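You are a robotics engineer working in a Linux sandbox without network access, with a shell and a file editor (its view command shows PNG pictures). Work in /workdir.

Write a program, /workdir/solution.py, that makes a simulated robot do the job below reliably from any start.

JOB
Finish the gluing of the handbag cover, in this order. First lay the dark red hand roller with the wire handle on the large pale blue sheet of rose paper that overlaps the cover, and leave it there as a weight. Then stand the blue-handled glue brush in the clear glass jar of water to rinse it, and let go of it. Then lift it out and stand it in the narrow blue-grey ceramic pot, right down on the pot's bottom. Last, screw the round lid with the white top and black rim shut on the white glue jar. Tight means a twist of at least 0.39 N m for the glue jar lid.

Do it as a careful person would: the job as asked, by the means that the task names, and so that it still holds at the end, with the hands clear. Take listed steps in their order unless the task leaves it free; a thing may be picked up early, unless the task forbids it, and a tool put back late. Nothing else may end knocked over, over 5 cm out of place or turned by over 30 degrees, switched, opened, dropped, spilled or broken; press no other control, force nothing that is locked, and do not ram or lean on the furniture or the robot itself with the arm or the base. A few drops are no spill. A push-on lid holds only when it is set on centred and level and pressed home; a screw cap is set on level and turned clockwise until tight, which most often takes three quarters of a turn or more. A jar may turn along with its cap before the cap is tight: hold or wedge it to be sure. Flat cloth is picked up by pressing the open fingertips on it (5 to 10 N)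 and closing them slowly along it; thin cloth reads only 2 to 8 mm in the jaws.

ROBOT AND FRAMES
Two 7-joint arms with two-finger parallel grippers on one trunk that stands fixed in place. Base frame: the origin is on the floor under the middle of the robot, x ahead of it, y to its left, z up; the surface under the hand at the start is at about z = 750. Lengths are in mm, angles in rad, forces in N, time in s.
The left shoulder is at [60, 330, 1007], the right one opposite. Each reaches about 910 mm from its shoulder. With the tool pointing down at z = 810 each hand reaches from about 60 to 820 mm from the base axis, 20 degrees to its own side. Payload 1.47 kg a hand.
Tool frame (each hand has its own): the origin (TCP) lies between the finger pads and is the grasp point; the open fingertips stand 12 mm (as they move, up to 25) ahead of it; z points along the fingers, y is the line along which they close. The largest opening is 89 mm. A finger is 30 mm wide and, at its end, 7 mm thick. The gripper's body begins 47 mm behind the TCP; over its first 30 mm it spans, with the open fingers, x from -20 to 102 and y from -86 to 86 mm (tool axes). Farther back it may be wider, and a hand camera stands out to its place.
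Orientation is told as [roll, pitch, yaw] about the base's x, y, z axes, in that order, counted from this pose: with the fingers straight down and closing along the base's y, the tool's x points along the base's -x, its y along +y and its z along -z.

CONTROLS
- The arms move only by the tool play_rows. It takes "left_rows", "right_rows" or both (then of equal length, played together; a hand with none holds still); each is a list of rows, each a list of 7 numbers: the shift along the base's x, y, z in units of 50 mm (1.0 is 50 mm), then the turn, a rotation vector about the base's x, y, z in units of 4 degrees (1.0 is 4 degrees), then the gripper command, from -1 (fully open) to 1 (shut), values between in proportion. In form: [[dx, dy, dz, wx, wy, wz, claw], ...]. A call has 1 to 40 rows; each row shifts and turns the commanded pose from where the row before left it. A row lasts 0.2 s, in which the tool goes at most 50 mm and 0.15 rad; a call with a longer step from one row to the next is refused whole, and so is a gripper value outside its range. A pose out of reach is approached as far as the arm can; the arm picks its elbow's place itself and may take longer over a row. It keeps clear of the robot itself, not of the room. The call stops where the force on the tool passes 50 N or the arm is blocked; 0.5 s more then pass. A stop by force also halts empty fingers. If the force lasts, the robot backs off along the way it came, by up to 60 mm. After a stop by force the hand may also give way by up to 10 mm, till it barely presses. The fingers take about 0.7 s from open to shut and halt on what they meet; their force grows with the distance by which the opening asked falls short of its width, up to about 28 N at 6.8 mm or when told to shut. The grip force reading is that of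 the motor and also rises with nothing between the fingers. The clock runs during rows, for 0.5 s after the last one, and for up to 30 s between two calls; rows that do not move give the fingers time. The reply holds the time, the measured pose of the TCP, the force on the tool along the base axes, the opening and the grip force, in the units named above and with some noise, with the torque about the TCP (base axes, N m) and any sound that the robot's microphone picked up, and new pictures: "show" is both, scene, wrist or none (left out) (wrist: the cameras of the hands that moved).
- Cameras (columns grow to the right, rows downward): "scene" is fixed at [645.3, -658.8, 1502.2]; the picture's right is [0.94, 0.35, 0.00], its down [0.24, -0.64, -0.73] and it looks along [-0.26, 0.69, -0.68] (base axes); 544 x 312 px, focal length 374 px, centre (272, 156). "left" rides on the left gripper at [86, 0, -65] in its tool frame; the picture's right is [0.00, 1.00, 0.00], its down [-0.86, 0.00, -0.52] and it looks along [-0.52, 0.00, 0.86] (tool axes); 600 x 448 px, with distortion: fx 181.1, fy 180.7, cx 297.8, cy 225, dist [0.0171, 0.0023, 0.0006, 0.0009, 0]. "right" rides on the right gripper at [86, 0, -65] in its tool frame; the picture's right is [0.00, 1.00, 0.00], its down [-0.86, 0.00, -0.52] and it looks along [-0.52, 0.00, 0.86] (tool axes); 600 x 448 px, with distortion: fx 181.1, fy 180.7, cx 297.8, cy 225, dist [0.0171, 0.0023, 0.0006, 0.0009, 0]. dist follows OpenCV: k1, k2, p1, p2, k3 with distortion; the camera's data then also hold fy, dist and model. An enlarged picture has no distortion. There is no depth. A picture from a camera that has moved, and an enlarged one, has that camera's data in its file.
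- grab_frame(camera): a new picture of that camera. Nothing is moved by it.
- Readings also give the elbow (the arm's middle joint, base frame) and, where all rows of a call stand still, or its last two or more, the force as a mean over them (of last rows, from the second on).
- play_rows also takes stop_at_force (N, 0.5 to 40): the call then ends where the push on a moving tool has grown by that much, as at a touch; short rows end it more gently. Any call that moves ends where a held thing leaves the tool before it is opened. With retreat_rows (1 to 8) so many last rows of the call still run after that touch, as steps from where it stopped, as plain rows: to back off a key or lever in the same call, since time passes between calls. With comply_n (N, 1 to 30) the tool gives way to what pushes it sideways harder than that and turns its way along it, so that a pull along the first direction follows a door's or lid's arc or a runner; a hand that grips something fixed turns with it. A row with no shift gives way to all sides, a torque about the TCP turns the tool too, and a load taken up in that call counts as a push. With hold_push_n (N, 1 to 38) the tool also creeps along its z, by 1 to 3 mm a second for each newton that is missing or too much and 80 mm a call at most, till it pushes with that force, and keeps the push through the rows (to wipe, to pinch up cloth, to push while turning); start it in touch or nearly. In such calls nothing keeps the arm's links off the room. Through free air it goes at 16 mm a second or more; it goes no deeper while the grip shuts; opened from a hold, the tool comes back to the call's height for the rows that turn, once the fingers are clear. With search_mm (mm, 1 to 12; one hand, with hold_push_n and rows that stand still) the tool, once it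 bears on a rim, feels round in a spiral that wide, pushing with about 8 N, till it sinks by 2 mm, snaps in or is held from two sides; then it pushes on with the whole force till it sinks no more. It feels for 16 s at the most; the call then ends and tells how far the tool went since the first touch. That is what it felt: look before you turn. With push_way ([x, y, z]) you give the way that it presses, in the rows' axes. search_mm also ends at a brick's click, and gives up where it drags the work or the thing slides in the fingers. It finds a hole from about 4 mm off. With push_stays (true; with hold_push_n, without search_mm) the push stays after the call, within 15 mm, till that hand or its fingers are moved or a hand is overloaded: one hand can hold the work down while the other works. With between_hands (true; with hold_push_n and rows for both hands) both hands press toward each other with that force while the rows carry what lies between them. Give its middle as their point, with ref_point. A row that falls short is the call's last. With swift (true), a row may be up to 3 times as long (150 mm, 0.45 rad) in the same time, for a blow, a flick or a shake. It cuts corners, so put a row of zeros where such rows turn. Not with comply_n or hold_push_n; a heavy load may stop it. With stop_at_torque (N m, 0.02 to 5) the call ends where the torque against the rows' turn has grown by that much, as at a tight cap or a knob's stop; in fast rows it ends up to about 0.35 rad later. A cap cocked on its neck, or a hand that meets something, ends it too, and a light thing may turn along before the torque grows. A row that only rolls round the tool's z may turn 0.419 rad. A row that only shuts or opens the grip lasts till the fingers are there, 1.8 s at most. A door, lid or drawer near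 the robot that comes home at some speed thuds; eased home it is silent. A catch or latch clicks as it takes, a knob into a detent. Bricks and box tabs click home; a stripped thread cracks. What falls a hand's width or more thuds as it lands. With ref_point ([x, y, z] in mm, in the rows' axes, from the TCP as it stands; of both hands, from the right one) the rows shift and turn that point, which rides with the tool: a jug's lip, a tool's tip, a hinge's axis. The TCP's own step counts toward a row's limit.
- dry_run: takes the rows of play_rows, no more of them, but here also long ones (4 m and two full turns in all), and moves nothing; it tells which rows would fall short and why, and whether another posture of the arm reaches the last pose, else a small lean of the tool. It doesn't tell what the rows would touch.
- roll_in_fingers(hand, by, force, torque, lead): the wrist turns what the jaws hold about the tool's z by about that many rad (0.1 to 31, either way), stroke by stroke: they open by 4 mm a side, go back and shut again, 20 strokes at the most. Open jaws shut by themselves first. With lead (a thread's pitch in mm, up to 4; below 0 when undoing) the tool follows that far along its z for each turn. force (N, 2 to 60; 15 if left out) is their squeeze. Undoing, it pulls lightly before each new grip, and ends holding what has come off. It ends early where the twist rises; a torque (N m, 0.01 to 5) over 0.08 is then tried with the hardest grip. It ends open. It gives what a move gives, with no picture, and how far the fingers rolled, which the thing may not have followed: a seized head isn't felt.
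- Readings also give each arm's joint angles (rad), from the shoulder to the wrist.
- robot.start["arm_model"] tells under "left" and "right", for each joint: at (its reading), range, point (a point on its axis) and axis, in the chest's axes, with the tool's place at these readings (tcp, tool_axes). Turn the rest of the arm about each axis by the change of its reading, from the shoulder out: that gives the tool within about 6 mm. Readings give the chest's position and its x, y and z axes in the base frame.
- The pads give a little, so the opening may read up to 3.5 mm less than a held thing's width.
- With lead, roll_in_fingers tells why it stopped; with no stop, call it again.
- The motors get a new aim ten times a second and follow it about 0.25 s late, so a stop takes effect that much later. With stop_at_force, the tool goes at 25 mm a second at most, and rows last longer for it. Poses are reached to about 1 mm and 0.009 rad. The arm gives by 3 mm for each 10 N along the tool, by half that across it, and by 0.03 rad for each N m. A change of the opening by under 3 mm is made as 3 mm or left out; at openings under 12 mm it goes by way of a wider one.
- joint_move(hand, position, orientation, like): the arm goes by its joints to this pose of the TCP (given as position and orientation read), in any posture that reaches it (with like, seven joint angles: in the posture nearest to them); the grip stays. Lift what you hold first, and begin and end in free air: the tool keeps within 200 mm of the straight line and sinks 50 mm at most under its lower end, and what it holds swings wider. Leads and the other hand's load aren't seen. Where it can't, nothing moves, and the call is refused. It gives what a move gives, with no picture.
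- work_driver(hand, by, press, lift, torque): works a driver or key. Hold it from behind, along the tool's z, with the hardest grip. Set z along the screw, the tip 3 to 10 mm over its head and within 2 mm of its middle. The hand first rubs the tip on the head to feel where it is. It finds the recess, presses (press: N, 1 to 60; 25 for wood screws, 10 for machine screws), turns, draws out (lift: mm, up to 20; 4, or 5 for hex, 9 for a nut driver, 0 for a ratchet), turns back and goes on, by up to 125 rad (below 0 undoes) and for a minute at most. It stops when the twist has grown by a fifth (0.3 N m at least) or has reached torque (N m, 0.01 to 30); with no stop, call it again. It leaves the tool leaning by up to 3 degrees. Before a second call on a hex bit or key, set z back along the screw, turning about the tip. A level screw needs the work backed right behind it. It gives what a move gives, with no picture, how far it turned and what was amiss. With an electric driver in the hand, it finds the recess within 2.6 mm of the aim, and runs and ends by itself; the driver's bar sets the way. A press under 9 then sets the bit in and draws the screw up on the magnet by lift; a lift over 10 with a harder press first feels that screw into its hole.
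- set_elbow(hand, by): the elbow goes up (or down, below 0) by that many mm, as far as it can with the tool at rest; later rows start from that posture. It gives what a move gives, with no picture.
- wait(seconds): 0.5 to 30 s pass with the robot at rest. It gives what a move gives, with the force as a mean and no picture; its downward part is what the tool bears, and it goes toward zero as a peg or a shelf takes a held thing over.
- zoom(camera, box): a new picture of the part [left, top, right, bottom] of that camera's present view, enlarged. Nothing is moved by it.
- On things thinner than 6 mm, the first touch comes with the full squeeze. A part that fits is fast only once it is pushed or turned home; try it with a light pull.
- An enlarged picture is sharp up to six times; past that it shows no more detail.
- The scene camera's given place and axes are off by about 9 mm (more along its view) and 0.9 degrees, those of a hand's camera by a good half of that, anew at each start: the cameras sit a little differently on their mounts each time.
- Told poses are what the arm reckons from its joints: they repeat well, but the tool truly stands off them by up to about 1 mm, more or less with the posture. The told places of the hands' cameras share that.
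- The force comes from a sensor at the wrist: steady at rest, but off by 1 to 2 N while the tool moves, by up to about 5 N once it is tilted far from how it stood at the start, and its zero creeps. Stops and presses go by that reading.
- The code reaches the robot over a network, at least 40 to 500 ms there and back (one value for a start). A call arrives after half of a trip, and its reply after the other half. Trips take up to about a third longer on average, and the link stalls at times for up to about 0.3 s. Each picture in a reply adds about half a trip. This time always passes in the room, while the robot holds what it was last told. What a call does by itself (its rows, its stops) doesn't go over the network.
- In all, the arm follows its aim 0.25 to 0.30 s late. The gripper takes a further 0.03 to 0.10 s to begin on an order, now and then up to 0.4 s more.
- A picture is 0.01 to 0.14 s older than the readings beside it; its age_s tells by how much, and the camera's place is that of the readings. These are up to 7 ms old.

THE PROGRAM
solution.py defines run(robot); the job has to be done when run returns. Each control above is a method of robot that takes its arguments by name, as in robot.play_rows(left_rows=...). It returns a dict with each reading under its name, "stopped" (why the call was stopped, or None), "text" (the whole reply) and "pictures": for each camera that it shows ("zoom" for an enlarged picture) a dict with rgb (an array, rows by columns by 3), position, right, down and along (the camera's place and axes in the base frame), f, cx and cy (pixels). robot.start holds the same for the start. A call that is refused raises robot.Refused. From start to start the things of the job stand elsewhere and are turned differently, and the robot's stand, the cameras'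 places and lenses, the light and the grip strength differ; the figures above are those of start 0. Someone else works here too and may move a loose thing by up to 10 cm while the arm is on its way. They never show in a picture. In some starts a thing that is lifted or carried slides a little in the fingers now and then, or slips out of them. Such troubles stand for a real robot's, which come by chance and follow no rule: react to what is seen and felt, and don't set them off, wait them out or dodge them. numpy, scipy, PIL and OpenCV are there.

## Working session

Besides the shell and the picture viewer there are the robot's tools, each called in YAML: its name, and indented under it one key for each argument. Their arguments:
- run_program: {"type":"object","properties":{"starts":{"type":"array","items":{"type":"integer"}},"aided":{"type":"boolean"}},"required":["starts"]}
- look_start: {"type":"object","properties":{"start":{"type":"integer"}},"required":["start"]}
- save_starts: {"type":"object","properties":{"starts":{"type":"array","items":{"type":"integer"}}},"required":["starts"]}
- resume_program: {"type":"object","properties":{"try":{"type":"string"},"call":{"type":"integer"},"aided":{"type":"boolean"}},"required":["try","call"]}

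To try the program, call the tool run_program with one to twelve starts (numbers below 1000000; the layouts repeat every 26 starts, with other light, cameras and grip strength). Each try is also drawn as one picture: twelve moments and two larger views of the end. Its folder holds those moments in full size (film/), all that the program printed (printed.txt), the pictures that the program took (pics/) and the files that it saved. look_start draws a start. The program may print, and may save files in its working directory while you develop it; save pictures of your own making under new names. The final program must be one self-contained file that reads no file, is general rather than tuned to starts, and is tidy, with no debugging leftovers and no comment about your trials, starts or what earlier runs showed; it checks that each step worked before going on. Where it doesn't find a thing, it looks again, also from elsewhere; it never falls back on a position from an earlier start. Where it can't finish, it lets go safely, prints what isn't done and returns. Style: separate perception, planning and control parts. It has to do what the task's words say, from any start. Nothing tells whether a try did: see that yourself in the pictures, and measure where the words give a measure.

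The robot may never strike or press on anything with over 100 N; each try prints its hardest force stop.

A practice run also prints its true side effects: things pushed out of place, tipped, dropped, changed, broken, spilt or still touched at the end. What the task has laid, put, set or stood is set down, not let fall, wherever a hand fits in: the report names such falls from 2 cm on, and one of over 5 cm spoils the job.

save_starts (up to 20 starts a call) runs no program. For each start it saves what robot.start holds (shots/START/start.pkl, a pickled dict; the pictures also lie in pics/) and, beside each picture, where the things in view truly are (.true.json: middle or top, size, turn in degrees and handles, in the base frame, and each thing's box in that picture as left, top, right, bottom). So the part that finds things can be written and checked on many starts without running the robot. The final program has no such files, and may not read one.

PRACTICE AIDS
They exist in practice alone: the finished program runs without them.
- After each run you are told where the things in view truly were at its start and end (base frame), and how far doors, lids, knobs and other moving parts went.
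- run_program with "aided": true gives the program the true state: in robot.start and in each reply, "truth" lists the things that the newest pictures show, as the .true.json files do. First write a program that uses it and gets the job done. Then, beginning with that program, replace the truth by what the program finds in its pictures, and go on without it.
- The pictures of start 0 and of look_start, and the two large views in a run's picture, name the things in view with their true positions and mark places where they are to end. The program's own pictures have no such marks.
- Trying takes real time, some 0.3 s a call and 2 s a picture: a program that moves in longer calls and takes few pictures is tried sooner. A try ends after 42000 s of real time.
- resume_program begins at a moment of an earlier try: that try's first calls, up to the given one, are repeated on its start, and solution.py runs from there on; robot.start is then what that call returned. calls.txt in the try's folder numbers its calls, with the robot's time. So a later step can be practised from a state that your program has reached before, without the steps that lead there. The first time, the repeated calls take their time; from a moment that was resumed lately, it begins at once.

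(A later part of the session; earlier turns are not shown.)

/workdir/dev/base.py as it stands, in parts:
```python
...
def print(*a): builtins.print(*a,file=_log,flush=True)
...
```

```bash
cd /workdir; cat src/24_fitting.py src/26_scene.py
```

```text
EDGE_NOISE = 0.002  # rad, as seen from the camera
HALO = 0.5  # by about this much light and shade make a whole outline look wider or narrower

# A fit changes a thing's pose only by its freedoms: twists, each as large as it may well be off.
Fit = namedtuple("Fit", "shape pose freedoms")
# The merit of a finding is its score, counted in the least score that is convincing.
Finding = namedtuple("Finding", "pose merit")


def pooled(readings):
    """The mean over the points and the views, of which sharp ones count more; and how much of the points is seen."""
    values, seen, grain = np.moveaxis(np.array(readings), 1, 0)
    weights = seen / (2.0 + grain ** 2)
    mean = ((values * weights).sum((0, 2)) + 0.05) / (weights.sum((0, 2)) + 0.1)
    return mean, seen.mean(2).sum(0) / math.sqrt(len(seen))


def combined(parts):
    """From 0 to 1: the score of pooled parts that all have to fit, made smaller where little of them is seen."""
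    means, coverage = np.moveaxis(np.array(parts), 1, 0)
    return np.prod(np.maximum(means, 0.01), 0) * np.minimum(2.0 * coverage.mean(0), 1.0) ** 2


def patch_parts(views, shape, poses):
    def reading(view, patch):
        colour, seen = view.read(patch.points, view.colours[patch.colour], view.unhidden)
        return 1.0 - colour if patch.lacking else colour, seen, view.grain(patch.points)

    return [pooled([reading(view, patch) for view in views]) for patch in shape.patches(poses)]


def edge_parts(views, shape, poses, margin):
    """For each edge: how much more of its colour lies `margin` inside of it than that far outside."""
    def reading(view, edge):
        grain = view.grain(edge.points)
        reach = np.maximum(margin * edge.slack, 1.6 * grain)
        offsets = np.stack([-np.minimum(reach, edge.depth), reach])[..., None]
        colour, seen = view.read(edge.points + offsets * edge.outward, view.colours[edge.colour], view.unhidden)
        return colour[0] - colour[1], seen[0] * seen[1], grain

    readings = [[reading(view, edge) for edge in shape.edges(poses, view.eye)] for view in views]
    return [pooled(of_edge) for of_edge in zip(*readings)]


def scores(views, shape, poses, margin=3.0):
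    """How well the views show the thing in each pose."""
    return combined(patch_parts(views, shape, poses) + edge_parts(views, shape, poses, margin))


def trace_edges(view, shape, pose, reach):
    """Look across the outline for its true place: planes through the eye, in its axes, and their weights."""
    planes, weights = [], []
    for edge in shape.edges(pose[None], view.eye):
        points, outward = edge.points[0], edge.outward[0]
        offsets = np.maximum(reach, 3.5 * view.grain(points))[:, None] * np.linspace(-1.0, 1.0, 31)
        step, colour, seen = view.read(points[:, None] + offsets[..., None] * outward[:, None],
                                       view.colours[edge.step], view.colours[edge.colour], view.unhidden)
        fall = ndimage.gaussian_filter1d(-np.diff(step), 1.0, mode="nearest")
        inner = ndimage.maximum_filter1d(colour, 10, origin=4)
        outer = ndimage.minimum_filter1d(colour, 10, origin=-5)
        clarity = np.maximum(inner[:, :-1] - outer[:, 1:], 0.0)
        rows, peak = np.arange(len(points)), (fall * clarity).argmax(1)
        share = np.maximum(fall - 0.5 * fall[rows, peak, None], 0.0) * (np.abs(np.arange(30) - peak[:, None]) < 7)
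        offset = (share * (offsets[:, 1:] + offsets[:, :-1]) / 2).sum(1) / (share.sum(1) + 1e-9)
        ray = unit(points + offset[:, None] * outward - view.eye)
        planes.append(unit(outward - ray * np.sum(outward * ray, 1, keepdims=True)) @ view.pose[:3, :3])
        weights.append(ramp(clarity[rows, peak], 0.2, 0.6) * (seen.min(1) > 0.99) * (peak > 0) * (peak < 29))
    return np.vstack(planes), np.concatenate(weights)


def edge_misses(camera_pose, shape, poses, planes):
    """For each pose of the thing: the angles by which its outline misses the planes."""
    points = np.hstack([edge.points for edge in shape.edges(poses, camera_pose[:3, 3])])
    return np.sum(unit(to_local(camera_pose, points)) * planes, -1)


def robust_step(misses, slopes, weights, tolerance, drift):
    """The change of the unknowns that best removes the misses and their drift, with outliers discounted."""
    change = np.zeros(len(drift))
    for _ in range(8):
        trust = weights / (1 + ((misses + slopes @ change) / tolerance) ** 2) / EDGE_NOISE ** 2
        change = -np.linalg.solve((slopes.T * trust) @ slopes + np.eye(len(drift)), (slopes.T * trust) @ misses + drift)
    return change


def settle(views, fits, reaches, cameras=()):
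    """The things' poses that fit the edges seen; the places of `cameras` are fitted along with them."""
    ends = np.cumsum([6] * len(cameras) + [len(fit.freedoms) for fit in fits])
    columns = [slice(*pair) for pair in zip([0, *ends], ends)]
    unknown = np.zeros(ends[-1])
    for camera, column in zip(cameras, columns):
        unknown[column] = (camera.offset - camera.expected) / camera.play
    tiny = 0.003
    for reach in reaches:
        misses, slopes, halos, weights = [], [], [], []
        for view, (fit, column) in itertools.product(views, zip(fits, columns[len(cameras):])):
            trials = unknown[column] + tiny * np.eye(len(fit.freedoms) + 1)[:, 1:]
            poses = nudged(fit.pose, trials @ fit.freedoms)
            planes, weight = trace_edges(view, fit.shape, poses[0], reach)
            miss = edge_misses(view.pose, fit.shape, poses, planes)
            slope = np.zeros((len(weight), len(unknown)))
            slope[:, column] = (miss[1:] - miss[0]).T / tiny
            if view.camera in cameras:
                moved = [edge_misses(view.camera.place(view.told, tiny * step), fit.shape, poses[:1], planes)[0]
                         for step in np.diag(view.camera.play)]
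                slope[:, columns[cameras.index(view.camera)]] = (moved - miss[0]).T / tiny
            misses.append(miss[0])
            halos.append(np.full((len(weight), 1), HALO / distance(view.eye, fit.pose[:3, 3])))
            slopes.append(slope)
            weights.append(weight)
        nearest = min(distance(view.eye, fit.pose[:3, 3]) for view in views for fit in fits)
        tolerance = max(EDGE_NOISE, 0.25 * reach / nearest)
        slopes = np.hstack([np.vstack(slopes), block_diag(*halos)])
        drift = np.pad(unknown, (0, len(halos)))
        unknown += robust_step(np.concatenate(misses), slopes, np.concatenate(weights), tolerance, drift)[:len(unknown)]
        for camera, column in zip(cameras, columns):
            camera.offset = camera.expected + unknown[column] * camera.play
        for view in views if cameras else ():
            view.refresh()
    return [nudged(fit.pose, unknown[column] @ fit.freedoms) for fit, column in zip(fits, columns[len(cameras):])]


def best_of(findings):
    return max(findings, key=lambda finding: finding.merit)


def best_finding(views, shape, poses, freedoms, margin=3.0):
    """Settle the most promising of the poses, and tell the best one."""
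    rough = scores(views, shape, poses, max(margin, 6.0)) / shape.convincing
    findings = []
    while not findings or (len(findings) < 4 and rough.max() > 0.6 * best_of(findings).merit):
        start = poses[rough.argmax()]
        rough[np.linalg.norm((poses - start)[:, :3] * [80.0, 80.0, 80.0, 1.0], axis=(1, 2)) < 20.0] = 0.0
        pose, = settle(views, [Fit(shape, start, freedoms)], (margin + 6.0, margin + 3.0, margin))
        findings.append(Finding(pose, scores(views, shape, pose[None], margin)[0] / shape.convincing))
    return best_of(findings)


def find_on_table(views, shape, area, margin=3.0):
    """The pose in which the views best show the thing, on those cells of the table that `area` marks."""
    some = (slice(None, None, shape.stride),) * 2
    spots = table_grid()[some][area[some]]
    promise = combined(patch_parts(views, shape, shape.laid(spots, 0.0)))
    spots = spots[np.argsort(-promise)[:min(np.sum(promise >= 0.5 * promise.max()), 8000 // len(shape.headings))]]
    poses = np.vstack([shape.laid(spots, azimuth) for azimuth in shape.headings])
    return best_finding(views, shape, poses, shape.freedoms, margin)


def find_near(views, shape, pose, freedoms, counts):
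    """The pose in which the views best show the thing; each freedom is searched in `counts` steps each way."""
    steps = [np.linspace(-1.0, 1.0, 2 * count + 1) * (count > 0) for count in counts]
    return best_finding(views, shape, nudged(pose, np.array(list(itertools.product(*steps))) @ freedoms), freedoms)


def calibrate(views, area):
    """Find how the cameras sit, by making all views agree on the outlines of the things."""
    cameras = list(dict.fromkeys(view.camera for view in views))
    for names, margin, reaches in ((("paper", "lid"), 12.0, (25, 18, 12, 8)),
                                   (("paper", "lid", "pot", "jar", "brush"), 6.0, (10, 6, 4, 3))):
        findings = {SHAPES[name]: find_on_table(views, SHAPES[name], area, margin) for name in names}
        fits = [Fit(shape, pose, shape.freedoms) for shape, (pose, merit) in findings.items() if merit > 1.0]
        if fits:
            settle(views, fits, reaches, cameras)


def witnesses(views, points, colour):
    """How many views see each point, and how many of these see bare ground there, without the colour."""
    maps = [view.read(points, cv2.dilate(view.colours[colour], np.ones((2, 2))), view.unhidden) for view in views]
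    filled, seen = np.moveaxis(np.array(maps), 1, 0)
    return (seen > 0.99).sum(0), ((seen > 0.99) & (filled < 0.4)).sum(0)


def map_table(views):
    """For each cell of the work area: how far inside of the table's edge it lies."""
    seen, bare = witnesses(views, table_grid(), "not wood")
    wooden = ndimage.binary_opening((bare > 0.6 * seen), iterations=2).astype(np.uint8)
    if wooden.mean() < 0.1:
        raise Setback("the table is not to be seen")
    table = cv2.fillConvexPoly(np.zeros_like(wooden), cv2.convexHull(cv2.findNonZero(wooden)), 1)
    return ndimage.distance_transform_edt(table) * CELL


def map_clutter(views, area, things):
    """For a stack of cells over each one of the table: how far it is from whatever stands there besides the things."""
    grid, standing = table_grid(), area.copy()
    for name, pose in things.items():
        standing &= thing_distance(name, pose, grid + 6.0 * UP) > 9.0
    heights = np.zeros(standing.shape)
    for level in np.arange(3.0, 160.0, CELL):
        if not standing.any():
            break
        seen, bare = witnesses(views, grid[standing] + level * UP, "clutter")
        standing[standing] = (seen > 0) & (bare == 0)
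        heights[standing] = level + CELL / 2
    return (ndimage.distance_transform_edt(np.arange(0.0, 220.0, CELL) >= heights[..., None]) * CELL).astype(np.float32)


def find_standing_brush(views, name, foot):
    """The brush on the bottom of the vessel that has its foot there: against the rim or, less likely, standing free."""
    vessel, shape = VESSELS[name], STANDING_BRUSH[name]
    upright = make_pose(FINGERS_DOWN, foot + VESSEL_FLOOR * UP, BRUSH_TIP * UP)
    tilts = [twist_about(upright, vector, foot) for vector in np.diag([0.12, 0.12, 0.0])[:2]]
    shifts = np.diag([9.0, 9.0, 1.5, 0.0, 0.0, 0.0])[:3]
    free = find_near(views, shape, upright, np.vstack([tilts, shifts]), (3, 3, 1, 1, 0))
    radius, findings = vessel.mouth - 7.0, [Finding(free.pose, 0.7 * free.merit)]
    for back, aside in ((0.97, 0.0), (0.85, 0.4), (0.85, -0.4), (0.6, 0.0), (0.2, 0.0)):
        tips = foot + (VESSEL_FLOOR + 3.0) * UP + radius * (aside * np.cross(UP, circle(72)) - back * circle(72))
        rests = foot + vessel.height * UP + radius * circle(72)
        poses = make_pose(turn([turn_between(-UP, way) for way in tips - rests]) @ FINGERS_DOWN, tips, BRUSH_TIP * UP)
        best = combined(edge_parts(views, shape, poses, 6.0)[:1]).argmax()
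        tip, rest, pose = tips[best], rests[best], poses[best]
        pivot = np.array([*tip[:2], tip[2] + distance(tip, rest) ** 2 / (rest - tip)[2]])
        turns = ((0.2 * UP, foot), (0.15 * UP, rest), (0.03 * unit(np.cross(UP, rest - tip)), pivot))
        freedoms = [twist_about(pose, vector, centre) for vector, centre in turns]
        findings.append(best_finding(views, shape, pose[None], np.vstack([freedoms, 1.5 * np.eye(6)[:3]])))
    return best_of(findings)


def find_lid_on_jar(views, foot):
    pose = make_pose(np.eye(3), foot + LID_SEATED * UP)
    return find_near(views, LID_ON_JAR, pose, np.diag([4.0, 4.0, 8.0, 0.08, 0.08, 0.0])[:5], (1, 1, 2, 0, 0))


def find_held(views, name, tool, pose):
    """A thing in the fingers. It can have slid along the pads and turned about the line between them."""
    x, y, z = tool[:3, :3].T
    nil = np.zeros(3)
    if name == "brush":
        shifts = [20.0 * pose[:3, 2], 6.0 * pose[:3, 0], 2.0 * y]
        turns, counts = [0.5 * y, 0.02 * pose[:3, 0]], (4, 1, 0, 12, 0)
    else:
        shifts, turns, counts = [9.0 * x, 6.0 * z, 2.0 * y], [0.3 * y], (3, 2, 0, 3)
    freedoms = np.array([[*shift, *nil] for shift in shifts] + [[*nil, *vector] for vector in turns])
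    unmoved = best_finding(views, HELD_SHAPES[name], pose[None], 0.1 * freedoms)
    slid = find_near(views, HELD_SHAPES[name], pose, freedoms, counts)
    return slid if slid.merit > 1.3 * unmoved.merit else unmoved


class Scene:
    """What is known of the table: the poses of the job's things, and the clutter around them."""

    ORDER = ("paper", "glass", "pot", "jar", "roller", "brush", "lid")

    def __init__(self):
        self.poses = {}
        self.fallen = {}  # for each thing, the one of its fallen shapes in which it was last found, or None
        self.inland, self.clutter = None, np.full((1, 1, 1), 1000.0)

    def __getitem__(self, name):
        if name not in self.poses:
            raise Setback(f"the {name} is not to be seen")
        return self.poses[name]

    def place(self, name):
        return self[name][:3, 3]

    @property
    def area(self):
        """The cells of the table on which a thing can be."""
        return self.inland > 10.0

    def survey(self, views):
        """Take everything in anew."""
        self.inland, self.poses = map_table(views), {}
        calibrate(views, self.area)
        for name in self.ORDER:
            finding, fallen = self._search(views, name), None
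            for shape in FALLEN_SHAPES.get(name, []) if finding.merit < 1.3 else []:
                other = find_on_table(views, shape, self.area)
                if other.merit > finding.merit:
                    finding, fallen = other, shape
            if finding.merit > 1.0:
                self.poses[name], self.fallen[name] = finding.pose, fallen
        self.clutter = map_clutter(views, self.area, self.poses)

    def align(self, view):
        """Fit the view's camera to the things that stand on the table."""
        fits = [Fit(SHAPES[name], pose, 0.05 * SHAPES[name].freedoms) for name, pose in self.poses.items()
                if name not in ("roller", "brush") and pose[2, 3] < TABLE + 10.0]
        if fits:
            settle([view], fits, (20, 12, 8, 5), [view.camera])

    def _search(self, views, name):
        findings = [find_on_table(views, SHAPES[name], self.area)]
        if name == "brush":
            findings += [find_standing_brush(views, vessel, self.place(vessel))
                         for vessel in STANDING_BRUSH if vessel in self.poses]
        if name == "jar":
            findings.append(find_on_table(views, CLOSED_JAR, self.area))
        if name == "lid" and "jar" in self.poses:
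            findings.append(find_lid_on_jar(views, self.place("jar")))
        return best_of(findings)

    def _shape(self, name):
        """How the thing looks in its present state, with a hand near."""
        if name == "jar" and self.lid_on_jar():
            return CLOSED_JAR
        return self.fallen.get(name) or (SHADED_LID if name == "lid" else SHAPES[name])

    def _trace(self, views, name):
        """The thing where it was or else, if that place is in sight, around there."""
        vessel = self.vessel_of_brush()
        if name == "brush" and vessel:
            self.review(views, vessel)
            return find_standing_brush(views, vessel, self.place(vessel))
        if name == "lid" and self.lid_on_jar():
            return find_lid_on_jar(views, self.place("jar"))
        shape = self._shape(name)
        finding, spot = best_finding(views, shape, self[name][None], shape.freedoms), to_base(self[name], shape.anchor)
        if finding.merit < 1.2 and any(view.sees(spot) for view in views):
            around = find_on_table(views, shape, self.area & (np.linalg.norm(table_grid() - spot, axis=-1) < 125.0))
            if around.merit > max(1.0, 1.8 * finding.merit):
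                return around
        return finding

    def review(self, views, name):
        """Look for a thing that was seen before. How far it has moved; None if it is not seen."""
        before, finding = self.place(name), self._trace(views, name)
        if finding.merit < 0.6:
            return None
        self.put(name, finding.pose)
        return distance(self.place(name), before)

    def notice(self, views, name):
        """Take note if the views show plainly that the thing has been moved; how far, or else 0."""
        if name not in self.poses:
            return 0.0
        finding = self._trace(views, name)
        moved = distance(finding.pose[:3, 3], self.place(name))
        if finding.merit < 1.3 or moved < 20.0:
            return 0.0
        self.put(name, finding.pose)
        return moved

    def put(self, name, pose):
        """Note the thing's new pose; what stands in it or lies on it has gone along."""
        rider = "brush" if name == self.vessel_of_brush() else "lid" if name == "jar" and self.lid_on_jar() else None
        if rider:
            self.poses[rider] = shifted(self[rider], pose[:3, 3] - self.place(name))
        self.poses[name] = pose

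    def clutter_distance(self, points):
        cells = (points - [*WORK_AREA[0], TABLE]) / CELL
        within = np.clip(cells, 0, np.array(self.clutter.shape) - 1)
        nearest = ndimage.map_coordinates(self.clutter, np.moveaxis(within, -1, 0), order=1)
        return nearest + np.linalg.norm(cells - within, axis=-1) * CELL - CELL / 2

    def has_room(self, name, spot):
        """Whether the spot is bare table, well away from the edge and from everything but this thing."""
        cell = (spot[:2, None] - np.reshape(WORK_AREA[0], (2, 1))) / CELL
        gaps = [thing_distance(other, pose, spot + 5.0 * UP) for other, pose in self.poses.items() if other != name]
        return (ndimage.map_coordinates(self.inland, cell, order=1)[0] > 60.0
                and min(self.clutter_distance(spot[None])[0], *gaps) > 50.0
                and np.any(np.abs(to_local(self["paper"], spot)[:2]) > PAPER_SIZE / 2 + 40.0))

    def roller_on_paper(self):
        ends = to_local(self["paper"], to_base(self["roller"], [(0, -35, 0), (0, 35, 0), (-70, 0, 0)]))
        return bool(np.all(np.abs(ends[:, :2]) < PAPER_SIZE / 2))

    def brush_upright(self):
        return "brush" in self.poses and self["brush"][2, 2] < -0.7

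    def vessel_of_brush(self):
        """The name of the vessel on whose bottom the brush stands, if any."""
        for name in ("glass", "pot"):
            if name in self.poses and self.brush_upright():
                tip = to_base(self["brush"], BRUSH_TIP * UP) - self.place(name)
                if np.linalg.norm(tip[:2]) < VESSELS[name].radius + 6.0 and tip[2] < VESSEL_FLOOR + 14.0:
                    return name
        return None

    def lid_overturned(self):
        return self["lid"][2, 2] < 0.0

    def lid_on_jar(self):
        return ("lid" in self.poses and "jar" in self.poses
                and distance(self.place("lid"), self.place("jar") + LID_SEATED * UP) < 15.0)
```

```bash
cd /workdir; python -c "
print([(s,s%26) for s in (780003,780010)])
print([(s,s%26) for s in [26*(1000+377*k)+14+k for k in range(12)]])"; ls runs | sed 's/.*_start//' | sort -n | uniq | awk '{print $1%26}' | sort -n | uniq | tr '\n' ' '; ls shots | tr '\n' ' '
```

```text
[(780003, 3), (780010, 10)]
[(26014, 14), (35817, 15), (45620, 16), (55423, 17), (65226, 18), (75029, 19), (84832, 20), (94635, 21), (104438, 22), (114241, 23), (124044, 24), (133847, 25)]
0 1 2 3 4 5 6 7 8 9 10 11 12 13 0 1 10 11 12 2 3 4 5 6 7 8 9 
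```

run_program:
  starts: [780003,780010]

```text
start 780003: the program ran to its end; ended at 480 s after 234 calls; force stops 0; side effects: none; picture: runs/026_start780003/film.png
truly, at the start (base frame, mm): brayer middle [547.0, -90.0, 753.0], turned -77.0 degrees; rose paper middle [568.0, 147.0, 751.0], its own corners [[452.0, 203.0, 750.0], [477.0, 57.0, 750.0], [684.0, 92.0, 750.0], [659.0, 238.0, 751.0]], 100% lying open; glue brush middle [270.0, -97.0, 757.0], turned 0.0 degrees; rinse jar top [271.0, 174.0, 755.0], turned -177.0 degrees; brush pot top [340.0, -358.0, 755.0], turned -130.0 degrees; glue jar middle [351.0, 12.0, 787.0], turned -149.0 degrees; rinsing jar middle [271.0, 174.0, 797.0], turned -177.0 degrees; handbag cover middle [591.0, 175.0, 750.0], turned -80.0 degrees; handbag cover spine middle [580.0, 238.0, 751.0], turned to -0.4 degrees (shut 90.0, open 0.0); handbag cover back panel middle [569.0, 297.0, 757.0], turned to -7.8 degrees (shut 90.0, open 0.0); brush pot middle [340.0, -358.0, 792.0], turned -130.0 degrees; bone folder middle [485.0, -284.0, 753.0], turned -76.0 degrees; brayer roller middle [597.0, -78.0, 761.0], turned to 0.0 degrees (shut 0.0, open 360.0); ink dauber middle [580.0, -240.0, 783.0], turned -90.0 degrees; pencil middle [657.0, -64.0, 754.0], turned -62.0 degrees; emery board middle [625.0, 456.0, 751.0], turned -89.0 degrees
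truly, at the end (base frame, mm): brayer middle [554.0, 144.0, 754.0], turned -79.0 degrees; rose paper middle [568.0, 147.0, 751.0], its own corners [[452.0, 202.0, 750.0], [477.0, 57.0, 750.0], [684.0, 92.0, 750.0], [659.0, 238.0, 751.0]], 100% lying open; glue brush middle [342.0, -374.0, 838.0], turned 6.0 degrees; rinse jar top [271.0, 174.0, 755.0], turned -177.0 degrees; brush pot top [340.0, -358.0, 755.0], turned -130.0 degrees; glue jar middle [351.0, 13.0, 787.0], turned -146.0 degrees; brush pot middle [340.0, -358.0, 792.0], turned -130.0 degrees
truly, parts that move: handbag cover spine turns from 90 (shut) to 0 (open) degrees: -0.4 at the start, -0.4 to -0.4 on the way, -0.4 at the end; handbag cover back panel turns from 90 (shut) to 0 (open) degrees: -7.8 at the start, -7.8 to -7.8 on the way, -7.8 at the end; brayer roller turns from 0 (shut) to 360 (open) degrees: 0 at the start, -10.2 to 0 on the way, -9.7 at the end; handbag cover top strip turns from 90 (shut) to 0 (open) degrees: 97.9 at the start, 97.9 to 97.9 on the way, 97.9 at the end; handbag cover flap turns from 90 (shut) to 0 (open) degrees: 90.3 at the start, 90.3 to 90.3 on the way, 90.3 at the end; green card leaf turns from 180 (shut) to 0 (open) degrees: 158 at the start, 158 to 158 on the way, 158 at the end
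The lid has taken a twist of 0.64 N m.
The job is done.

start 780010: the program ran to its end; ended at 454 s after 230 calls; force stops 0; side effects: none; picture: runs/026_start780010/film.png
truly, at the start (base frame, mm): brayer middle [597.0, -40.0, 753.0], turned -78.0 degrees; rose paper middle [618.0, 197.0, 751.0], its own corners [[502.0, 253.0, 750.0], [527.0, 107.0, 750.0], [734.0, 142.0, 750.0], [709.0, 288.0, 751.0]], 100% lying open; glue brush middle [320.0, -47.0, 757.0], turned 0.0 degrees; rinse jar top [391.0, 120.0, 755.0], turned 161.0 degrees; brush pot top [401.0, -346.0, 755.0], turned 4.0 degrees; glue jar middle [397.0, -259.0, 787.0], turned 53.0 degrees; rinsing jar middle [391.0, 120.0, 797.0], turned 161.0 degrees; brush pot middle [401.0, -346.0, 792.0], turned 4.0 degrees; brayer roller middle [647.0, -29.0, 761.0], turned to 0.0 degrees (shut 0.0, open 360.0); bone folder middle [535.0, -234.0, 753.0], turned -76.0 degrees; handbag cover middle [641.0, 225.0, 750.0], turned -80.0 degrees; ink dauber middle [630.0, -190.0, 783.0], turned -90.0 degrees; pencil middle [707.0, -15.0, 754.0], turned -62.0 degrees; eraser middle [595.0, -355.0, 756.0], turned -20.0 degrees; handbag cover spine middle [630.0, 288.0, 751.0], turned to -0.4 degrees (shut 90.0, open 0.0); rubber stamp middle [640.0, -275.0, 763.0], turned -78.0 degrees
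truly, at the end (base frame, mm): brayer middle [600.0, 195.0, 754.0], turned -79.0 degrees; rose paper middle [618.0, 198.0, 751.0], its own corners [[502.0, 253.0, 750.0], [527.0, 107.0, 750.0], [734.0, 144.0, 750.0], [709.0, 289.0, 751.0]], 100% lying open; glue brush middle [407.0, -362.0, 839.0], turned 24.0 degrees; rinse jar top [391.0, 120.0, 755.0], turned 161.0 degrees; brush pot top [401.0, -346.0, 755.0], turned 4.0 degrees; glue jar middle [396.0, -260.0, 787.0], turned 53.0 degrees; brush pot middle [401.0, -346.0, 792.0], turned 4.0 degrees; glue jar lid middle [396.0, -260.0, 820.0], turned 161.0 degrees
truly, parts that move: brayer roller turns from 0 (shut) to 360 (open) degrees: 0 at the start, -10.5 to 0 on the way, -7.2 at the end; handbag cover spine turns from 90 (shut) to 0 (open) degrees: -0.4 at the start, -0.4 to -0.3 on the way, -0.3 at the end; handbag cover back panel turns from 90 (shut) to 0 (open) degrees: -7.8 at the start, -7.9 to -7.8 on the way, -7.9 at the end; handbag cover top strip turns from 90 (shut) to 0 (open) degrees: 97.9 at the start, 97.9 to 97.9 on the way, 97.9 at the end; handbag cover flap turns from 90 (shut) to 0 (open) degrees: 90.3 at the start, 90.3 to 90.3 on the way, 90.3 at the end; green card leaf turns from 180 (shut) to 0 (open) degrees: 158 at the start, 158 to 158 on the way, 158 at the end
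The lid has taken a twist of 0.64 N m.
The job is done.
```

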